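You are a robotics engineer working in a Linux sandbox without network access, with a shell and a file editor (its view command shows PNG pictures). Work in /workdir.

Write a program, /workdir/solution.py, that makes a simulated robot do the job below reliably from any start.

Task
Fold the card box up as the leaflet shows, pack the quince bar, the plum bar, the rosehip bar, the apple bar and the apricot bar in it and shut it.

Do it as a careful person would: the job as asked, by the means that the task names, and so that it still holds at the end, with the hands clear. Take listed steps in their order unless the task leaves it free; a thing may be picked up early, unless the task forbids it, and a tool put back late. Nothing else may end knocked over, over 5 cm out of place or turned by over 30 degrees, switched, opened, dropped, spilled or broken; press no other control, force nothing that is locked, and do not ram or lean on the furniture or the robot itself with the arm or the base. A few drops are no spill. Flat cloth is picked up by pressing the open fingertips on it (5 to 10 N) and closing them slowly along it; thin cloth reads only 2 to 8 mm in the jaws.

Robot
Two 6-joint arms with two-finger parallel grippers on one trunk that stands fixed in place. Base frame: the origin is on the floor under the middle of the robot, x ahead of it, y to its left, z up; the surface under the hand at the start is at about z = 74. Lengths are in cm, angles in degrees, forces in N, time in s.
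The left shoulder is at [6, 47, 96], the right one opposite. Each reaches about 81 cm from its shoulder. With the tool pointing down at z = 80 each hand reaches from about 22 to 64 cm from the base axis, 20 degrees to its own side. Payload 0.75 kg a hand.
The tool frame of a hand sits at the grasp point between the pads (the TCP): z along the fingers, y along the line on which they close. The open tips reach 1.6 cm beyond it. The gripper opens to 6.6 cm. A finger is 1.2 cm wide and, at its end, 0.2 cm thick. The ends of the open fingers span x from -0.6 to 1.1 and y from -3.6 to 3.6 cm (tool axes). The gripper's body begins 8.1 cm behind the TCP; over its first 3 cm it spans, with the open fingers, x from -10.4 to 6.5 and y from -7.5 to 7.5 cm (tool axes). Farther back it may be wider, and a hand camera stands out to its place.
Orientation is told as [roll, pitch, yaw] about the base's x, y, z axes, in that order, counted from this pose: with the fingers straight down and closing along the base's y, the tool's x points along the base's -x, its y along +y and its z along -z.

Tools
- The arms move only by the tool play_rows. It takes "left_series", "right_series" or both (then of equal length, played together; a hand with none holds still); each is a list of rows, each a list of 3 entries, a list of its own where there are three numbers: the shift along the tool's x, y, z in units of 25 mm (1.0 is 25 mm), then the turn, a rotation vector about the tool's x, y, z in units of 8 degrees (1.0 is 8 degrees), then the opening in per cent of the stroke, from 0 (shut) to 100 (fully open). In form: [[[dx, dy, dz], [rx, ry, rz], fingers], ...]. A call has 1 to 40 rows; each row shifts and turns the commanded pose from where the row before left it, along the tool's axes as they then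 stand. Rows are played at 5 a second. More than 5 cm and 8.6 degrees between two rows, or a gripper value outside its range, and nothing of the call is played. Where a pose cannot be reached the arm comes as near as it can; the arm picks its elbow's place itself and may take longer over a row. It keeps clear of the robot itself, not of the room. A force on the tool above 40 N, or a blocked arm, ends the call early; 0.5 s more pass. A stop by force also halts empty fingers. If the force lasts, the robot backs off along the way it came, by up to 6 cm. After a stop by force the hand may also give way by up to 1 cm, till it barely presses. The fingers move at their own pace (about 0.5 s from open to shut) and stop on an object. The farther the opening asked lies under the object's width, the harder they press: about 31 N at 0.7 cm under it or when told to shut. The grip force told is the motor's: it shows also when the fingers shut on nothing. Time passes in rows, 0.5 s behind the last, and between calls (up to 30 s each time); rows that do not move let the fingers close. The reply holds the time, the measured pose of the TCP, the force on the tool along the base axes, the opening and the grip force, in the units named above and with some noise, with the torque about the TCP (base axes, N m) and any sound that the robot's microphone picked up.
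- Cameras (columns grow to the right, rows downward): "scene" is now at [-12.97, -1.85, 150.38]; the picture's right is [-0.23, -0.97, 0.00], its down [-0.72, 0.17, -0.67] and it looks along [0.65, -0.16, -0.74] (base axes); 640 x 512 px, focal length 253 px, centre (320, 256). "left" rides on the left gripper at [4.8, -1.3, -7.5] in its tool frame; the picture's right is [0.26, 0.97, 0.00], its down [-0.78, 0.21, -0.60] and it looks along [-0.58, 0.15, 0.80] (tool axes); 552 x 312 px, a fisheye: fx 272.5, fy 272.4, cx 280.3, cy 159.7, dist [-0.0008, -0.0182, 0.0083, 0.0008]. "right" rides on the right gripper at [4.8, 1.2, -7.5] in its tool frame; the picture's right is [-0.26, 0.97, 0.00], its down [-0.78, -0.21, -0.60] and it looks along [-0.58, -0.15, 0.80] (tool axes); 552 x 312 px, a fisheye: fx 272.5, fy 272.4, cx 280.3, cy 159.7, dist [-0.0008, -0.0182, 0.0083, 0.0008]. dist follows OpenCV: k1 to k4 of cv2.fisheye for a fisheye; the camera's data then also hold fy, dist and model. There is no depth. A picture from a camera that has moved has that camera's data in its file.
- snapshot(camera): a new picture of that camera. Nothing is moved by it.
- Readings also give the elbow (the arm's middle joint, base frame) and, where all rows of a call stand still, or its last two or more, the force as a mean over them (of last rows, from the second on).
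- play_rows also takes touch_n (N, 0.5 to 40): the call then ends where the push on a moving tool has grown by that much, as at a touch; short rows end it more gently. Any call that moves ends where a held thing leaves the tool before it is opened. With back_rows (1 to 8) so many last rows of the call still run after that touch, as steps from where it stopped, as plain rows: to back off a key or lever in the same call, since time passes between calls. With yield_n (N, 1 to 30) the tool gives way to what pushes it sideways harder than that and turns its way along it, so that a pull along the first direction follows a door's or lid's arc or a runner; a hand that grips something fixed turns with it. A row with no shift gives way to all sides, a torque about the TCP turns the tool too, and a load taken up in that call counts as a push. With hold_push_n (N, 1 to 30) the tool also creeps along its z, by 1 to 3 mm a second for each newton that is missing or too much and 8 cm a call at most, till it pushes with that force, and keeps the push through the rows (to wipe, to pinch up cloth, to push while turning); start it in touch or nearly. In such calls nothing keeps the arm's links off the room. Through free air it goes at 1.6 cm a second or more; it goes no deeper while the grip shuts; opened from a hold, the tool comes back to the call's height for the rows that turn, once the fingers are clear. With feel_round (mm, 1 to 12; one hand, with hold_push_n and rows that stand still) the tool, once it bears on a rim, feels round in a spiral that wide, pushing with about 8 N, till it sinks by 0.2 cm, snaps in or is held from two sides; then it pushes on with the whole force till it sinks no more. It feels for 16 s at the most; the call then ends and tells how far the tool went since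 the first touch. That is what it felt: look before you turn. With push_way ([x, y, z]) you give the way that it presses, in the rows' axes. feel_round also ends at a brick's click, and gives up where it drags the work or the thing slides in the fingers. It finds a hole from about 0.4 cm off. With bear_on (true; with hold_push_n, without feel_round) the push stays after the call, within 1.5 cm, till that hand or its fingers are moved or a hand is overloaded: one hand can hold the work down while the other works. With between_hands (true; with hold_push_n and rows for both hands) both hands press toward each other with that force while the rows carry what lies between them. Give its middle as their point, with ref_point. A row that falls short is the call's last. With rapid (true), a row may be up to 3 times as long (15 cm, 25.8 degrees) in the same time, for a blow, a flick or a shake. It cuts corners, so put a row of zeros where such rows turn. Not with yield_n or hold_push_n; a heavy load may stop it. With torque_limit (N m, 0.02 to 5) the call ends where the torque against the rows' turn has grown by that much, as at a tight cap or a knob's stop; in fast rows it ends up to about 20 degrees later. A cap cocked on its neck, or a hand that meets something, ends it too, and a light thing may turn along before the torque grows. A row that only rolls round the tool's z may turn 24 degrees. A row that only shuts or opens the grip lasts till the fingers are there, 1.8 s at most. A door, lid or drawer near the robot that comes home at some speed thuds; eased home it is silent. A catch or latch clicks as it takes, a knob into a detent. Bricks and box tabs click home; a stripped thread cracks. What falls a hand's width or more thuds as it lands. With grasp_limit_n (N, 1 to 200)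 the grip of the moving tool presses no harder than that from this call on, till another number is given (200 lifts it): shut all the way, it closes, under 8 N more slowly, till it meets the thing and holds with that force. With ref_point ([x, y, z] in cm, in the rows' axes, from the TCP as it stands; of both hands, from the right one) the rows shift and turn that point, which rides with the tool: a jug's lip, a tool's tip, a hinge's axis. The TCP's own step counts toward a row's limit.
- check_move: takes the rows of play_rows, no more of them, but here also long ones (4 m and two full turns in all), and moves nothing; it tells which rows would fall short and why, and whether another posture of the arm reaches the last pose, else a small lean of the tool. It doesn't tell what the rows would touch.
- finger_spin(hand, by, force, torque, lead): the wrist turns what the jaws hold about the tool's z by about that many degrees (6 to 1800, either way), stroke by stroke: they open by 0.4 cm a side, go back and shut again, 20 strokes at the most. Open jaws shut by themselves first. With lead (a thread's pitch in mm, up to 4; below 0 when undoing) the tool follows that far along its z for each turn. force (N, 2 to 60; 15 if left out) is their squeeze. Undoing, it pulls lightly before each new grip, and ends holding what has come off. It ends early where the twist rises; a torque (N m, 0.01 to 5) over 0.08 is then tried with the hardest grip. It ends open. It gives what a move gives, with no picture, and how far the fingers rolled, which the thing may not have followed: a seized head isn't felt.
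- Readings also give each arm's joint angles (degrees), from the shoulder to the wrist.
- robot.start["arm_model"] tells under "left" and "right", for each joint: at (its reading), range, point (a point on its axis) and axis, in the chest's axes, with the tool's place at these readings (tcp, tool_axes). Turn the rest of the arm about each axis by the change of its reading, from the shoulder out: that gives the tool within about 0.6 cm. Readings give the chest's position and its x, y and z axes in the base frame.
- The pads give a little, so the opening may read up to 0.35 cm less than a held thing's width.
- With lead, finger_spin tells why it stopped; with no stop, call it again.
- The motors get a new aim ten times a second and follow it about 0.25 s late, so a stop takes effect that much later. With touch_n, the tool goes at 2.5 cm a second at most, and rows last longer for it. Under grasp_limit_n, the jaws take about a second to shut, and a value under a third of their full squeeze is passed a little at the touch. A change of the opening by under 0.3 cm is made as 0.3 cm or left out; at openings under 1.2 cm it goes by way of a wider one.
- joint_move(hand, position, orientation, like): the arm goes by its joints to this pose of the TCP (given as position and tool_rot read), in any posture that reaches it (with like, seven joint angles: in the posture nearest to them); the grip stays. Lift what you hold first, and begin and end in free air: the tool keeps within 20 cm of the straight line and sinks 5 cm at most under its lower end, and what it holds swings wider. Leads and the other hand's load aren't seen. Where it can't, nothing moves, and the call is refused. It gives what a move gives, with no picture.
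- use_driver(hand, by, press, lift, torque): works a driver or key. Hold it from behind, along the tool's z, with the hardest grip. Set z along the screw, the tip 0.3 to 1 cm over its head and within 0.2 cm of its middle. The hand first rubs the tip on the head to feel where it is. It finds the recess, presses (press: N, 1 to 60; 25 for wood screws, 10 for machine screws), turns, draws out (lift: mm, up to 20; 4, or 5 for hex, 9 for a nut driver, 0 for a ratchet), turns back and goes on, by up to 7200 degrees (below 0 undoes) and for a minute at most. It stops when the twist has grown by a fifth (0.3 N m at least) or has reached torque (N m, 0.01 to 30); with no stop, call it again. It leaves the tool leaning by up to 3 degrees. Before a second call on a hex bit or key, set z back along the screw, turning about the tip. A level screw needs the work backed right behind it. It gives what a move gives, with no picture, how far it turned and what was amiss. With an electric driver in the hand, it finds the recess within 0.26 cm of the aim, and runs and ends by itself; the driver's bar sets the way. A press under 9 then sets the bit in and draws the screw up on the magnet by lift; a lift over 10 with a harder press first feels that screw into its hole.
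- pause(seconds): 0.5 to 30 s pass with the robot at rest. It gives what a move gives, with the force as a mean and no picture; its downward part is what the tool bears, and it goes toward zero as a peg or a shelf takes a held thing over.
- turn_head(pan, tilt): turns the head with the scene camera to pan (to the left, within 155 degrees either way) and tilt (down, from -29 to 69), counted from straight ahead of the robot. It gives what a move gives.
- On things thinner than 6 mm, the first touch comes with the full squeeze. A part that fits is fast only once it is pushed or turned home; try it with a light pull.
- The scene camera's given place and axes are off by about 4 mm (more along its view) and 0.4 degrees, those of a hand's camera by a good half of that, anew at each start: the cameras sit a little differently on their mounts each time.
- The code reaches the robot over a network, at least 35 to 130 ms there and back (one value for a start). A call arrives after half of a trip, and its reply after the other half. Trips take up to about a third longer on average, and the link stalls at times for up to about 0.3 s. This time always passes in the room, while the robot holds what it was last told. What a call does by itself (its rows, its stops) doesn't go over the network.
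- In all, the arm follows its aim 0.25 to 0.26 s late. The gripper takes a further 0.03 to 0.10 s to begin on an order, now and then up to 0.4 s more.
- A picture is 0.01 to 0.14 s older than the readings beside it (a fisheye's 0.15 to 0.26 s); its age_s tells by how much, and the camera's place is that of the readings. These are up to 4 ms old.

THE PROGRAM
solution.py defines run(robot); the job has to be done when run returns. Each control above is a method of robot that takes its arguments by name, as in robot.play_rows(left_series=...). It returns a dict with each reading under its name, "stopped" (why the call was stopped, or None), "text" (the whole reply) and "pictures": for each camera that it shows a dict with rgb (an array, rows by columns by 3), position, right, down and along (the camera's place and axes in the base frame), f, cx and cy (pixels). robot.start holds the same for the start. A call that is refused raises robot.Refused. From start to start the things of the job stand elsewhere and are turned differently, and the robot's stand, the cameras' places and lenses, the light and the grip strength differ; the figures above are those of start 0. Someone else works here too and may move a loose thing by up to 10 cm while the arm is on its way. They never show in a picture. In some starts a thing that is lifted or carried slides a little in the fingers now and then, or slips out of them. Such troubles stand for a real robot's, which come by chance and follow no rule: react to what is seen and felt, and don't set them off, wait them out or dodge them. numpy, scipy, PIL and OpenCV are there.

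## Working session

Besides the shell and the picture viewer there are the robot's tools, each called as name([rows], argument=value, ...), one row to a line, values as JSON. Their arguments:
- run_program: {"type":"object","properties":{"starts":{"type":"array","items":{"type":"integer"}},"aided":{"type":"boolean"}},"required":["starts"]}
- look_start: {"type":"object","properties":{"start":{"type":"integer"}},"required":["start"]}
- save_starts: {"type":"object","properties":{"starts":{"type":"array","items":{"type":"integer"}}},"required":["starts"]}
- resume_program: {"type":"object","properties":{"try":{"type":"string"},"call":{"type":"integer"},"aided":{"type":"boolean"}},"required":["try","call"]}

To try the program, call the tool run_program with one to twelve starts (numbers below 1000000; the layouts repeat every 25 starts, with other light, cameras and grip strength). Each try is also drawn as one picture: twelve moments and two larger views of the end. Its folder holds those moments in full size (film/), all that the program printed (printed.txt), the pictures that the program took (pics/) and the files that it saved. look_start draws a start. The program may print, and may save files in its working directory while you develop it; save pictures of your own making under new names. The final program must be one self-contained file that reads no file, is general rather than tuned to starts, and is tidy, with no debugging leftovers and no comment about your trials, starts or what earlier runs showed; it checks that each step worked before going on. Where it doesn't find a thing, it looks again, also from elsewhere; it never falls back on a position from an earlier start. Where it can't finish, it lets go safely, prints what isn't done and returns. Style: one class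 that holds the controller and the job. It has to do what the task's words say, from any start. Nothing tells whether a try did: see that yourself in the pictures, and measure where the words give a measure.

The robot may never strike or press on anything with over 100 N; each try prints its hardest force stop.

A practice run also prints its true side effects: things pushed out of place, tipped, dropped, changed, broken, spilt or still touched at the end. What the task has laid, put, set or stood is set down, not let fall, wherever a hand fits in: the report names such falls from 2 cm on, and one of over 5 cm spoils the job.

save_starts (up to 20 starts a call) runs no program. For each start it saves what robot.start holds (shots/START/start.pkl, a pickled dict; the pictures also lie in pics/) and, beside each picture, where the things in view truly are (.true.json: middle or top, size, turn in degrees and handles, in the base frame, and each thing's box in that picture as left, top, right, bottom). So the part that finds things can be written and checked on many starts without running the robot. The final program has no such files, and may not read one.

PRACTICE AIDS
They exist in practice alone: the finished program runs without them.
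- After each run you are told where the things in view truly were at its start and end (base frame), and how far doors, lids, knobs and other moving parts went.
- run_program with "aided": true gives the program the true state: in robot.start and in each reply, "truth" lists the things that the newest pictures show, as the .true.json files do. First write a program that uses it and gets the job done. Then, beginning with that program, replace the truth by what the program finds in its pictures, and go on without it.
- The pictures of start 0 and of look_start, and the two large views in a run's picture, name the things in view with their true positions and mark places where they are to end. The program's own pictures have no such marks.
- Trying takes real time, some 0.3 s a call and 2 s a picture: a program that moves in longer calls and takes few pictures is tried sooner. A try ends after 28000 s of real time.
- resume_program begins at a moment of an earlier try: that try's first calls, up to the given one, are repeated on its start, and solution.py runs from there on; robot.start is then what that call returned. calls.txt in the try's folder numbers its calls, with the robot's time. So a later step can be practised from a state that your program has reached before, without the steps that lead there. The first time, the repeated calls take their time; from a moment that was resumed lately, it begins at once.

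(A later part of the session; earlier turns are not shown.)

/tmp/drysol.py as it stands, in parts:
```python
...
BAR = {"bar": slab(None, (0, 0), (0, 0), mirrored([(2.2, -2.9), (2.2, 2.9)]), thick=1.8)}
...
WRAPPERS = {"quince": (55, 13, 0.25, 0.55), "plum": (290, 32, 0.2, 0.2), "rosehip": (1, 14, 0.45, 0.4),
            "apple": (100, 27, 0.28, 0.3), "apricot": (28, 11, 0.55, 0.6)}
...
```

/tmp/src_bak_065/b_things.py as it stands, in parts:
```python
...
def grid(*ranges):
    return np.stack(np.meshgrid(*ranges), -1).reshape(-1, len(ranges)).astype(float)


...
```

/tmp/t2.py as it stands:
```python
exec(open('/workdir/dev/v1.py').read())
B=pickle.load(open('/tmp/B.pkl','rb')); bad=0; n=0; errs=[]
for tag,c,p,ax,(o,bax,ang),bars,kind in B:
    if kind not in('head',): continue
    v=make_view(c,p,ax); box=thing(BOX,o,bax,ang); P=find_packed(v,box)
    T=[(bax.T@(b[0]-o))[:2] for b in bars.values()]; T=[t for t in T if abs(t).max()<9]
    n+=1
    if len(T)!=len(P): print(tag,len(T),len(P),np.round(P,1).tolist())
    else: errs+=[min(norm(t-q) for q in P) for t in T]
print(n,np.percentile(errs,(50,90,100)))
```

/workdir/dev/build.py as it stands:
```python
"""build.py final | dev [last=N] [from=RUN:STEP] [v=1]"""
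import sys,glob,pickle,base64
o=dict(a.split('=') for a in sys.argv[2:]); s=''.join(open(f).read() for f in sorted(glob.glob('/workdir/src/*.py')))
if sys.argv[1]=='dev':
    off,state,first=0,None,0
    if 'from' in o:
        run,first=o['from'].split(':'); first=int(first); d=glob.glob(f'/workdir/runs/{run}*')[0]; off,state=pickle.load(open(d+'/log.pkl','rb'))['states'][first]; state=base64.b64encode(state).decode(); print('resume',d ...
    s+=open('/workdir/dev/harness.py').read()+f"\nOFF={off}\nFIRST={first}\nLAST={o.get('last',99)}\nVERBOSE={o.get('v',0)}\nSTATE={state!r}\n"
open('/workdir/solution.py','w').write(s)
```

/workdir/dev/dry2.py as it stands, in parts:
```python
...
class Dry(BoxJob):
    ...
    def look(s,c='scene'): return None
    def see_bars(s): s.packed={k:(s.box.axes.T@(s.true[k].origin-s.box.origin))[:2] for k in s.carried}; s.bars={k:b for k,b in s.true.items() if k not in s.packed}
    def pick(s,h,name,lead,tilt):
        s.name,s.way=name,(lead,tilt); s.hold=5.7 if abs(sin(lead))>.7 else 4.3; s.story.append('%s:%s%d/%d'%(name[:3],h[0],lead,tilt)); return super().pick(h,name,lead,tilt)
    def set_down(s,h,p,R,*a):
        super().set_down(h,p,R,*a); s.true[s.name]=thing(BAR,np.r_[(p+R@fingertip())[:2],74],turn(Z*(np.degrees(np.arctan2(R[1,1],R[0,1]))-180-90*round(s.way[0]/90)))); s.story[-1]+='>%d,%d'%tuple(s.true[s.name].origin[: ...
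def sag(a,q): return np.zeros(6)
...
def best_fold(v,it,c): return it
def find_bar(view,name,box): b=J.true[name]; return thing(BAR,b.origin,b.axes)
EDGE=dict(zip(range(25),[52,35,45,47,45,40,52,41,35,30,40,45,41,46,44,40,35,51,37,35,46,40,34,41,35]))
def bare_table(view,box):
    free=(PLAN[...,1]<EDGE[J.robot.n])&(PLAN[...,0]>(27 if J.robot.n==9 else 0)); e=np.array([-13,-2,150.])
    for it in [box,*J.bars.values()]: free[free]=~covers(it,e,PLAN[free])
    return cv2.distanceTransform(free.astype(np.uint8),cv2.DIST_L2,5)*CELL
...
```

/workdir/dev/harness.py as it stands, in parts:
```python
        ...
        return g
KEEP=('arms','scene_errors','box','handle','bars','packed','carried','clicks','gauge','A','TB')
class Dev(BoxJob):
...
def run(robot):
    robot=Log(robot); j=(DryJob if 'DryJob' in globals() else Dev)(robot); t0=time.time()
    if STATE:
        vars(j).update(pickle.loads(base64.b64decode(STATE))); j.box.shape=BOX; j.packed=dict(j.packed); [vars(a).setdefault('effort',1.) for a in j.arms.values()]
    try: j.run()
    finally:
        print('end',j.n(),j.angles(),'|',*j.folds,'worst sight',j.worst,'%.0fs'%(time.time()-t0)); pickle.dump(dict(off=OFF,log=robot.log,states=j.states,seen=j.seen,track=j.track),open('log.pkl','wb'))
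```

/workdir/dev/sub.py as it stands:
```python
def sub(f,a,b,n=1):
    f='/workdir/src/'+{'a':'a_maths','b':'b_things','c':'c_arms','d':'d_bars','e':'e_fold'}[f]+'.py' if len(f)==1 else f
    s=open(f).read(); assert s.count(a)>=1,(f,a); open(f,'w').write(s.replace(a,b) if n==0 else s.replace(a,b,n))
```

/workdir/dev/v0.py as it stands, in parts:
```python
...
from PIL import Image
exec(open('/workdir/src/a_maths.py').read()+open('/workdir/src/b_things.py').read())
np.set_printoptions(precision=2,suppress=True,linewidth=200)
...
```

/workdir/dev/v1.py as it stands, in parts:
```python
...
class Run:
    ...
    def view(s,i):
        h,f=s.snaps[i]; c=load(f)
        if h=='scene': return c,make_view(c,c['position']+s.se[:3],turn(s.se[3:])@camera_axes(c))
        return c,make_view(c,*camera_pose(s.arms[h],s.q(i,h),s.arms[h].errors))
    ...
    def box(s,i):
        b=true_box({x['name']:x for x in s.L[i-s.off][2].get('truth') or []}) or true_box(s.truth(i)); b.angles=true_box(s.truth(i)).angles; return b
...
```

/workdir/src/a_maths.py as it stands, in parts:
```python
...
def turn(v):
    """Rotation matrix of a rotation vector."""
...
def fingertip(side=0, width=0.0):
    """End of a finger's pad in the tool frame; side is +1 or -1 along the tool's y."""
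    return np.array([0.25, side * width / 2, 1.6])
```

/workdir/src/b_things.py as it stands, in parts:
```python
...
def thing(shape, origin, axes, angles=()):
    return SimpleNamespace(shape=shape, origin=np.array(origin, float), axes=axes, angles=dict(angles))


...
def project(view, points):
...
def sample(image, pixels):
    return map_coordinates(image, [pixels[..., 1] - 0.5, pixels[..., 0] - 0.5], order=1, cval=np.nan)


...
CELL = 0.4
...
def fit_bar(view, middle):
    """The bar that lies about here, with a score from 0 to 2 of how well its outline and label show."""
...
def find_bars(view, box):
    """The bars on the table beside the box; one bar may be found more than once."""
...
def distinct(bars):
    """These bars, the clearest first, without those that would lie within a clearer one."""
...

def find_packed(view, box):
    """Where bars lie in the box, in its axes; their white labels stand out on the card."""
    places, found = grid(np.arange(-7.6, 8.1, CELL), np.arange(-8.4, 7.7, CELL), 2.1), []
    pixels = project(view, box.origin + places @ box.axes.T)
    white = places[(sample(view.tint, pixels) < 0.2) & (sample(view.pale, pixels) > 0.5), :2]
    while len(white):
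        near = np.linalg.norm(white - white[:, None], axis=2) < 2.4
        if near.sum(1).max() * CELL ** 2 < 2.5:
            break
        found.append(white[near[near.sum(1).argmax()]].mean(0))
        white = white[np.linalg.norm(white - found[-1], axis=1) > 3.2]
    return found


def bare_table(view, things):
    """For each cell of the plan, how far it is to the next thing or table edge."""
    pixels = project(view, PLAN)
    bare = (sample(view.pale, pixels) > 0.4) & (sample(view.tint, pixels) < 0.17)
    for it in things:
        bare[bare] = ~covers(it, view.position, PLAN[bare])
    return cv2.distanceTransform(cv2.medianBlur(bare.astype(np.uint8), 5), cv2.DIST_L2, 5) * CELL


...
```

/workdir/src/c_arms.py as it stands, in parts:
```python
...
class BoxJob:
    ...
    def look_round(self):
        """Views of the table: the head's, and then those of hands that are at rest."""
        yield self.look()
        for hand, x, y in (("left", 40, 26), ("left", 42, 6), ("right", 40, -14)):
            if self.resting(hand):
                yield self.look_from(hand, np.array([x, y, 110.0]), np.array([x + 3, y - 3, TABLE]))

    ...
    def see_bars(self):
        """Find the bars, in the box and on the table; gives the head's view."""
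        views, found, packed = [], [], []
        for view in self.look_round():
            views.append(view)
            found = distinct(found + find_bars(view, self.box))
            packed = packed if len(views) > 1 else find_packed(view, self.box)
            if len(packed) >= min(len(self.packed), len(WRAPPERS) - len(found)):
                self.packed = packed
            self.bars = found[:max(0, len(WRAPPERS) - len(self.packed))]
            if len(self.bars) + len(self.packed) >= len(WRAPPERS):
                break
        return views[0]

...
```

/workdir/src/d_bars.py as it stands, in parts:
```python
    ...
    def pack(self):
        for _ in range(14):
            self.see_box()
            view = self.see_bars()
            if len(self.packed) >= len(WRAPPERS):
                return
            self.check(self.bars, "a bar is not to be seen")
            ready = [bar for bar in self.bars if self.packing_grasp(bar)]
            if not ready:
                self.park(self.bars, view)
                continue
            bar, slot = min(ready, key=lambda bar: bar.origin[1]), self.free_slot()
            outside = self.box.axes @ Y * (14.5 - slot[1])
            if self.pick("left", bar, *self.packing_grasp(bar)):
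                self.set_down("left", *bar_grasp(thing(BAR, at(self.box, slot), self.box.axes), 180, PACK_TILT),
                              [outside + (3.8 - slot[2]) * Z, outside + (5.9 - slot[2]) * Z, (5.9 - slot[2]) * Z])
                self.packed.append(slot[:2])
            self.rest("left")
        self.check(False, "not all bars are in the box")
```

```bash
cd /workdir && python3 - <<'E'
s=open('src/b_things.py').read()
a=s.index('def find_packed'); b=s.index('def bare_table')
new='''def find_packed(view, box):
    """Where bars lie in the box, in its axes: each shows a white label between two coloured ends."""
    places, found = grid(np.arange(-7.2, 7.3, CELL), np.arange(-7.2, 7.3, CELL), 2.1), []
    turns = np.array([turn(Z * yaw) for yaw in range(0, 180, 20)])
    spots = places[:, None, None] + grid((-1.2, 0, 1.2), (-2, 0, 2), 0) @ turns
    tint = sample(view.tint, project(view, box.origin + spots @ box.axes.T))
    ends, label = np.minimum(tint[..., :3], tint[..., 6:]).min(2), tint[..., 3:6].max(2)
    steps = np.nan_to_num((ends + 0.1) / (label + 0.1) * (label < 0.25))
    while steps.max() > 1.25:
        k, way = np.unravel_index(steps.argmax(), steps.shape)
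        found.append(places[k, :2])
        steps[(np.abs((spots - places[k]) @ turns[way].T) < (2.2, 2.9, 1)).all(3).any(2)] = 0
    return found


'''
open('src/b_things.py','w').write(s[:a]+new+s[b:])
E
sed -i "s/if kind not in('head',)/if kind not in('head','start')/" /tmp/t2.py; python3 /tmp/t2.py; sed 's/> 1.25/> 1.1/' src/b_things.py > /tmp/bt.py; sed "1a exec(open('/tmp/bt.py').read())" /tmp/t2.py > /tmp/t2b.py; python3 /tmp/t2b.py
```

```text
s0 0 2 [[-5.6, 4.4], [0.4, 6.8]]
s103 0 1 [[3.6, 5.2]]
s104 0 2 [[4.8, -1.6], [7.2, 3.6]]
s150 0 1 [[7.2, 0.4]]
s175 0 1 [[7.2, 4.8]]
s200 0 1 [[7.2, -2.0]]
236 [0.32 0.65 0.96]
s0 0 3 [[-5.6, 4.4], [0.4, 6.8], [6.0, 2.0]]
s6 0 1 [[7.2, 1.6]]
s14 0 1 [[6.4, 5.2]]
s100 0 1 [[7.2, -1.2]]
s103 0 1 [[3.6, 5.2]]
s104 0 2 [[4.8, -1.6], [7.2, 3.6]]
s142 0 1 [[7.2, -4.4]]
s145 0 1 [[-7.2, 6.8]]
s150 0 2 [[7.2, 0.4], [3.6, 2.4]]
s175 0 1 [[7.2, 4.8]]
s200 0 1 [[7.2, -2.0]]
s204 0 2 [[7.2, -7.2], [7.2, 4.4]]
066_start22:417 1 2 [[0.0, -0.8], [7.2, 6.8]]
066_start4:410 1 4 [[0.4, -0.4], [-5.2, -3.6], [-4.8, 3.2], [-0.8, -7.2]]
066_start4:420 1 3 [[0.0, -0.4], [-4.8, -4.8], [-4.8, 3.2]]
066_start4:430 1 4 [[0.0, -0.4], [-5.2, -4.4], [-5.2, 3.2], [-1.2, -7.2]]
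066_start4:440 1 3 [[0.4, -0.4], [-5.2, -4.4], [-3.6, 4.0]]
066_start4:450 1 3 [[0.0, -0.4], [-5.2, -4.4], [-5.2, 3.2]]
066_start4:464 1 3 [[0.0, -0.4], [-5.2, -4.8], [-5.2, 2.4]]
066_start4:481 2 3 [[0.4, -0.4], [-4.8, -5.6], [-2.8, 4.0]]
066_start4:498 3 4 [[0.4, -0.4], [4.4, -6.0], [-4.8, -6.0], [-3.2, 4.0]]
066_start9:464 4 5 [[-4.8, 4.0], [4.4, -4.4], [-4.8, -5.2], [0.0, 0.0], [-0.4, -5.2]]
066_start9:470 4 5 [[-4.8, 4.0], [4.4, -4.4], [-4.8, -5.2], [0.0, 0.0], [-0.4, -5.2]]
066_start9:476 4 5 [[-4.8, 4.0], [4.4, -4.4], [-4.8, -5.2], [0.0, 0.0], [-0.4, -5.2]]
066_start9:482 4 5 [[4.4, -4.4], [-4.8, 4.0], [-4.8, -5.2], [0.4, 0.0], [-0.4, -5.2]]
236 [0.31 0.66 0.96]
```

```bash
cd /workdir && python3 - <<'E'
exec(open('dev/sub.py').read())
sub('c','''        views, found, packed = [], [], []
        for view in self.look_round():
            views.append(view)
            found = distinct(found + find_bars(view, self.box))
            packed = packed if len(views) > 1 else find_packed(view, self.box)
            if len(packed) >= min(len(self.packed), len(WRAPPERS) - len(found)):
                self.packed = packed
            self.bars = found[:max(0, len(WRAPPERS) - len(self.packed))]
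            if len(self.bars) + len(self.packed) >= len(WRAPPERS):
                break
''','''        views, found = [], []
        for view in self.look_round():
            views.append(view)
            found, packed = distinct(found + find_bars(view, self.box)), find_packed(views[0], self.box)
            if len(found) + len(packed) == len(WRAPPERS):
                self.packed = packed
            self.bars = found[:len(WRAPPERS) - len(self.packed)]
            if len(self.bars) + len(self.packed) == len(WRAPPERS):
                break
''')
sub('d','if len(self.packed) >= len(WRAPPERS):','if len(self.packed) == len(WRAPPERS):')
sub('dev/harness.py',"'packed','carried',","'packed',")
sub('dev/harness.py',"j.packed=dict(j.packed);","j.packed=list(j.packed.values()) if isinstance(j.packed,dict) else j.packed;")
sub('dev/dry2.py',"    def see_bars(s): s.packed={k:(s.box.axes.T@(s.true[k].origin-s.box.origin))[:2] for k in s.carried}; s.bars={k:b for k,b in s.true.items() if k not in s.packed}\n    def pick(s,h,name,lead,tilt):\n        s.name,s.way=name,(lead,tilt);","    def see_bars(s): s.bars=[b for b in s.true.values() if b.origin[2]<74.1]\n    def pick(s,h,bar,lead,tilt):\n        name=[k for k,b in s.true.items() if b is bar][0]; s.name,s.way=name,(lead,tilt);")
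sub('dev/dry2.py',"return super().pick(h,name,lead,tilt)","return super().pick(h,bar,lead,tilt)")
sub('dev/dry2.py',"np.r_[(p+R@fingertip())[:2],74]","np.r_[(p+R@fingertip())[:2],74+.3*(len(a[0])>1)]")
sub('dev/dry2.py',"def find_bar(view,name,box): b=J.true[name]; return thing(BAR,b.origin,b.axes)","def fit_bar(view,m): b=J.true[J.name]; b=thing(BAR,b.origin,b.axes); b.score=2; return b")
sub('dev/dry2.py',"def bare_table(view,box):","def bare_table(view,things):")
sub('dev/dry2.py',"for it in [box,*J.bars.values()]:","for it in things:")
E
(NOISE=1 LAST=2 python3 dev/dry2.py $(seq 0 12) > /tmp/d1.txt &  NOISE=1 LAST=2 python3 dev/dry2.py $(seq 13 24) > /tmp/d2.txt; wait); cut -c1-200 /tmp/d1.txt /tmp/d2.txt; NOISE=1 python3 dev/dry2.py 9 | cut -c1-260
```

```text
0 ok 54 521 app:l12/25>43,17 ros:l90/25>52,17 plu:l0/25>29,17 qui:l0/25>30,25
1 ok 37 241 qui:l0/25>39,17 app:l180/25>48,17 apr:l180/45>38,25 ros:l-12/25>31,28
2 ok 37 244 app:l12/25>45,18 apr:l180/25>36,17 ros:l0/25>32,25 qui:l0/25>41,26
3 ok 19 130 plu:l0/25>40,17 qui:l0/25>40,26
4 ok 46 320 qui:l90/25>29,17 plu:l270/45>39,17 ros:l0/25>49,17 app:l180/35>31,26 apr:l180/25>40,24
5 ok 46 302 qui:l90/25>29,22 ros:l180/25>39,17 plu:l12/25>48,17 app:l0/25>38,26 apr:l0/45>47,26
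6 ok 37 252 app:l90/25>43,19 ros:l168/25>36,24 qui:l180/25>29,17 apr:l0/25>52,18
7 ok 37 243 plu:l0/25>29,20 qui:l0/25>50,17 ros:l180/25>36,27 apr:l180/25>49,25
8 ok 46 327 app:l0/25>30,17 plu:l0/25>40,17 ros:l270/25>49,17 apr:l263/45>36,25 qui:l180/25>46,25
9 ok 55 388 app:l0/25>42,17 apr:l168/45>32,17 qui:l0/45>51,17 plu:l270/25>37,24 ros:r204/45>40,4 ros:l0/25>48,24
10 ok 28 183 plu:l0/25>47,17 qui:l0/25>35,27 app:l180/45>51,26
11 ok 28 205 apr:l0/25>47,19 qui:l0/25>31,29 app:l0/25>43,28
12 ok 37 278 app:l180/25>30,17 qui:l180/25>39,17 plu:l0/25>30,26 apr:l0/45>39,26
  WARN limit left 2 @park:913/pick:872 (4.0, 9)
  WARN limit left 2 @park:913/pick:874 (4.0, 9)
  WARN clipped left @park:914/set_down:884 (0.0, 4)
  WARN clipped left @park:913/pick:864 (0.0, 6)
  WARN clipped left @park:915/rest:692 (0.0, 8)
  WARN limit left 2 @park:914/set_down:883 (7.6, 9)
  WARN limit right 2 @park:913/pick:872 (5.1, 9)
  WARN limit right 2 @park:913/pick:874 (5.1, 9)
  WARN clipped right @park:914/set_down:884 (0.0, 9)
13 ok 54 552 ros:l0/25>41,20 qui:l180/25>40,29 apr:r97/45>33,11 apr:l0/25>32,31
14 ok 46 315 app:l180/35>31,17 qui:l0/25>39,17 apr:l180/25>48,17 ros:l0/25>30,26 plu:l180/25>39,26
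15 ok 46 304 plu:l180/25>29,17 qui:l180/25>38,17 apr:l180/25>50,17 ros:r180/35>40,4 ros:l0/25>31,26
16 ok 28 179 app:l180/45>52,17 qui:l0/25>39,27 ros:l270/25>49,25
17 ok 19 141 plu:l90/25>35,25 apr:l0/25>29,17
18 ok 46 338 qui:l0/35>34,21 app:l180/25>51,17 apr:l270/45>32,30 apr:l192/25>51,26 ros:l180/25>32,29
19 ok 46 296 ros:l168/25>39,17 app:l180/25>30,17 apr:l0/35>48,17 plu:l0/25>30,26 qui:l180/35>39,26
20 ok 37 275 app:l12/25>40,17 plu:l0/25>29,20 qui:l0/25>48,17 apr:l270/45>38,25
21 ok 37 273 ros:l180/45>30,17 app:l0/25>39,17 qui:l0/25>30,25 apr:l0/35>39,26
22 ok 46 322 qui:l90/25>33,18 app:l0/25>45,17 apr:l-12/25>30,26 ros:l0/25>41,25 plu:l277/45>52,24
23 ok 37 242 ros:l180/25>40,20 qui:l0/25>49,20 plu:l0/25>34,28 apr:l270/45>45,28
24 ok 37 249 apr:l180/25>29,22 plu:l0/25>46,17 app:l270/35>43,25 ros:l0/25>52,25
  WARN limit right 2 @park:913/pick:872 (7.5, 13)
  WARN limit right 2 @park:913/pick:874 (7.5, 13)
  WARN clipped left @park:915/rest:692 (0.0, 14)
  WARN clipped left @park:914/set_down:884 (0.0, 14)
  WARN limit left 2 @park:913/pick:872 (2.8, 22)
  WARN limit left 2 @park:913/pick:874 (2.8, 22)
  WARN deck left @park:913/pick:864 (0.7, 18)
  WARN deck left @park:913/pick:872 (0.7, 18)
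  WARN clipped left @park:913/pick:864 (0.0, 19)
  WARN deck left @park:913/pick:874 (1.3, 22)
  WARN deck left @park:914/set_down:883 (1.3, 22)
  WARN limit left 2 @park:914/set_down:883 (6.4, 22)
9 ok 340 2653 app:l0/25>42,17 apr:l168/45>32,17 qui:l0/45>51,17 plu:l270/25>37,24 ros:r204/45>40,4 ros:l0/25>48,24 drag[5. 0.]->0 qui:l0/25>33,-1 apr:l0/25>28,-6 app:l0/25>38,-6 plu:l0/25>29,2 ros:l0/25>38,2
  WARN clipped left @ (0.0, 9)
  WARN limit left 2 @park:913/pick:872 (5.4, 9)
  WARN limit left 2 @park:913/pick:874 (5.4, 9)
  WARN clipped left @park:915/rest:692 (0.0, 9)
  WARN limit right 2 @park:913/pick:872 (5.9, 9)
  WARN limit right 2 @park:913/pick:874 (5.9, 9)
  WARN table left @place:1041/take_inner_wall:1008 (0.5, 9)
  WARN limit left 2 @fold_side:1105/pinch_upright:1057 (7.4, 9)
  WARN table left @fold_side:1105/pinch_upright:1057 (-0.2, 9)
  WARN leaflet left @fold_side:1105/pinch_upright:1057 (-0.1, 9)
  WARN leaflet left @fold_side:1105/pinch_upright:1064 (-0.1, 9)
  WARN leaflet left @fold_side:1105/pinch_upright:1065 (-0.1, 9)
  WARN leaflet left @fold_side:1105/pinch_upright:1066 (-0.1, 9)
  WARN leaflet left @fold_side:1105/pinch_upright:1067 (-0.1, 9)
  WARN leaflet left @fold_side:1105/pinch_upright:1070 (-0.1, 9)
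  WARN table right @fold:1124/fold_side:1113 (0.3, 9)
  WARN table right @fold:1124/fold_side:1115 (0.3, 9)
  WARN limit left 2 @fold_side:1105/pinch_upright:1070 (7.6, 9)
  WARN table left @fold_side:1105/pinch_upright:1070 (-0.1, 9)
  WARN table right @fold:1124/fold_side:1112 (0.4, 9)
  WARN hands @fold:1124/fold_ear:1150 (0.7, 9)
  WARN hands @fold:1124/fold_ear:1151 (0.7, 9)
  WARN hands @fold:1124/fold_ear:1157 (0.7, 9)
  WARN table left @fold:1124/fold_ear:1157 (-0.7, 9)
  WARN hands @fold:1124/fold_ear:1162 (0.6, 9)
  WARN jump right @fold:1124/fold_lid_part:1233 (-38.5, 9)
  WARN jump right @fold:1124/fold_lid_part:1236 (-41.6, 9)
```

```bash
cd /workdir && grep -h -B4 -A1 "slipped" runs/066_start{22,1,10,15}/all.txt | grep -v snap | sed -E 's/box \[.*\] (R=|L=)[^A-Z]*//; s/ (R|L|RF|LF|RB|LB|F|T|I|B|Lid|RW|LW|Fl)=-?[0-9]+//g' | cut -c1-230
```

```text
461 pick:860<pack:935  l e[ 0.1  0.1 -0.2] F[-3  3  4] w4.2/6
462 set_down:869<pack:937  l e[0.1 0.  0. ] F[ 0 -1 -6] w4.1/0
463 set_down:870<pack:937  l e[-9.1 11.8 -0.2] F[-2 -1 -3] w2.7/0 stopped in row 1 (left hand): the held thing left the tool; the commanded pose is now the measured one
464 set_down:870<pack:937  l e[-0.3  0.3 -0.5] F[-1  1  4] w0.0/0 r e[-0.   0.1 -0.2] F[0 1 2] w6.6/0
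    CHECK a bar slipped from the fingers
465 let_go:1331<recover:1346  l e[-0.2  0.3 -0.5] F[ 0 -1  3] w2.0/0
--
93 pick:860<park:898  l e[ 0.2 -0.2  0.2] F[-2  6  5] w4.5/4 box [ 40.8 -24.2   0. ] [  0   0 -13] 
94 set_down:869<park:899  l e[ 0.   0.  -0.2] F[-1  1 -6] w4.5/3 box [ 40.8 -24.2   0. ] [  0   0 -13] 
95 set_down:870<park:899  l e[-4.9 -8.3  0. ] F[-3  2  1] w2.8/0 box [ 40.8 -24.2   0. ] [  0   0 -13]  stopped in row 8 (left hand): the held thing left the tool; the commanded pose is now the measured one
96 set_down:870<park:899  l e[-0.2  0.1 -0.2] F[ 0 -1  3] w1.3/0 r e[ 0.  -0.1 -0.2] F[-8 -1 -4] w6.6/0 box [ 40.8 -24.2   0. ] [  0   0 -13] 
    CHECK a bar slipped from the fingers
97 let_go:1331<recover:1346  l e[-0.3  0.2 -0.3] F[ 1 -1  2] w3.3/0 box [ 40.8 -24.2   0. ] [  0   0 -13] 
--
57 pick:860<park:898  l e[ 0.3 -0.2  0.2] F[-7  6  3] w4.2/6 box [ 32.5 -24.7   0. ] [0 0 0] 
58 set_down:869<park:899  l e[ 0.2 -0.1  0.1] F[ 1 -1 -1] w1.7/0 box [ 32.5 -24.7   0. ] [0 0 0]  stopped in row 2 (left hand): the held thing left the tool; the commanded pose is now the measured one
59 set_down:869<park:899  l e[-0.   0.1 -0.2] F[ 7 -7 -4] w0.0/0 r e[-0.1  0.  -0.2] F[-7 -2 -4] w6.6/0 box [ 32.5 -24.7   0. ] [0 0 0] 
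60 set_down:870<park:899  l e[-0.   0.2 -0.3] F[-8  3  2] w0.0/0 box [ 32.5 -24.7   0. ] [0 0 0] 
    CHECK a bar slipped from the fingers
61 let_go:1331<recover:1346  l e[ 0.   0.2 -0.2] F[-8  4  2] w2.0/0 box [ 32.5 -24.7   0. ] [0 0 0] 
--
433 pick:860<pack:935  l e[ 0.2 -0.2  0.1] F[-5  2  3] w4.3/7
434 set_down:869<pack:937  l e[-0.2 -0.2  0. ] F[-1  0  0] w2.7/0 stopped in row 2 (left hand): the held thing left the tool; the commanded pose is now the measured one
435 set_down:869<pack:937  l e[ 0.2 -0.  -0.2] F[-12   2   4] w1.2/0 r e[-0.  -0.  -0.2] F[-8  0 -4] w6.6/0
436 set_down:870<pack:937  l e[-0.4  0.2 -0.3] F[ 9 -6 -6] w0.0/0
    CHECK a bar slipped from the fingers
437 let_go:1331<recover:1346  l e[-0.4  0.2 -0.3] F[ 5 -4 -4] w2.0/0
--
435 pick:860<pack:935  l e[ 0.1  0.3 -0.1] F[-4  4  2] w4.4/5
436 set_down:869<pack:937  l e[ 0.1  0.3 -0.3] F[-1  2 -7] w4.4/5
437 set_down:870<pack:937  l e[ 9.4  8.4 -0.4] F[-4  3  1] w2.1/0 stopped in row 7 (left hand): the held thing left the tool; the commanded pose is now the measured one
438 set_down:870<pack:937  l e[-0.1  0.  -0.1] F[ 8 -6 -5] w0.0/23 r e[ 0.1  0.  -0.3] F[-6 -1 -2] w6.6/0
    CHECK a bar slipped from the fingers
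439 let_go:1331<recover:1346  l e[-0.1 -0.1 -0.1] F[ 6 -5 -7] w2.0/0
```

```bash
cd /workdir && python3 dev/build.py dev
```

```text
(no output)
```

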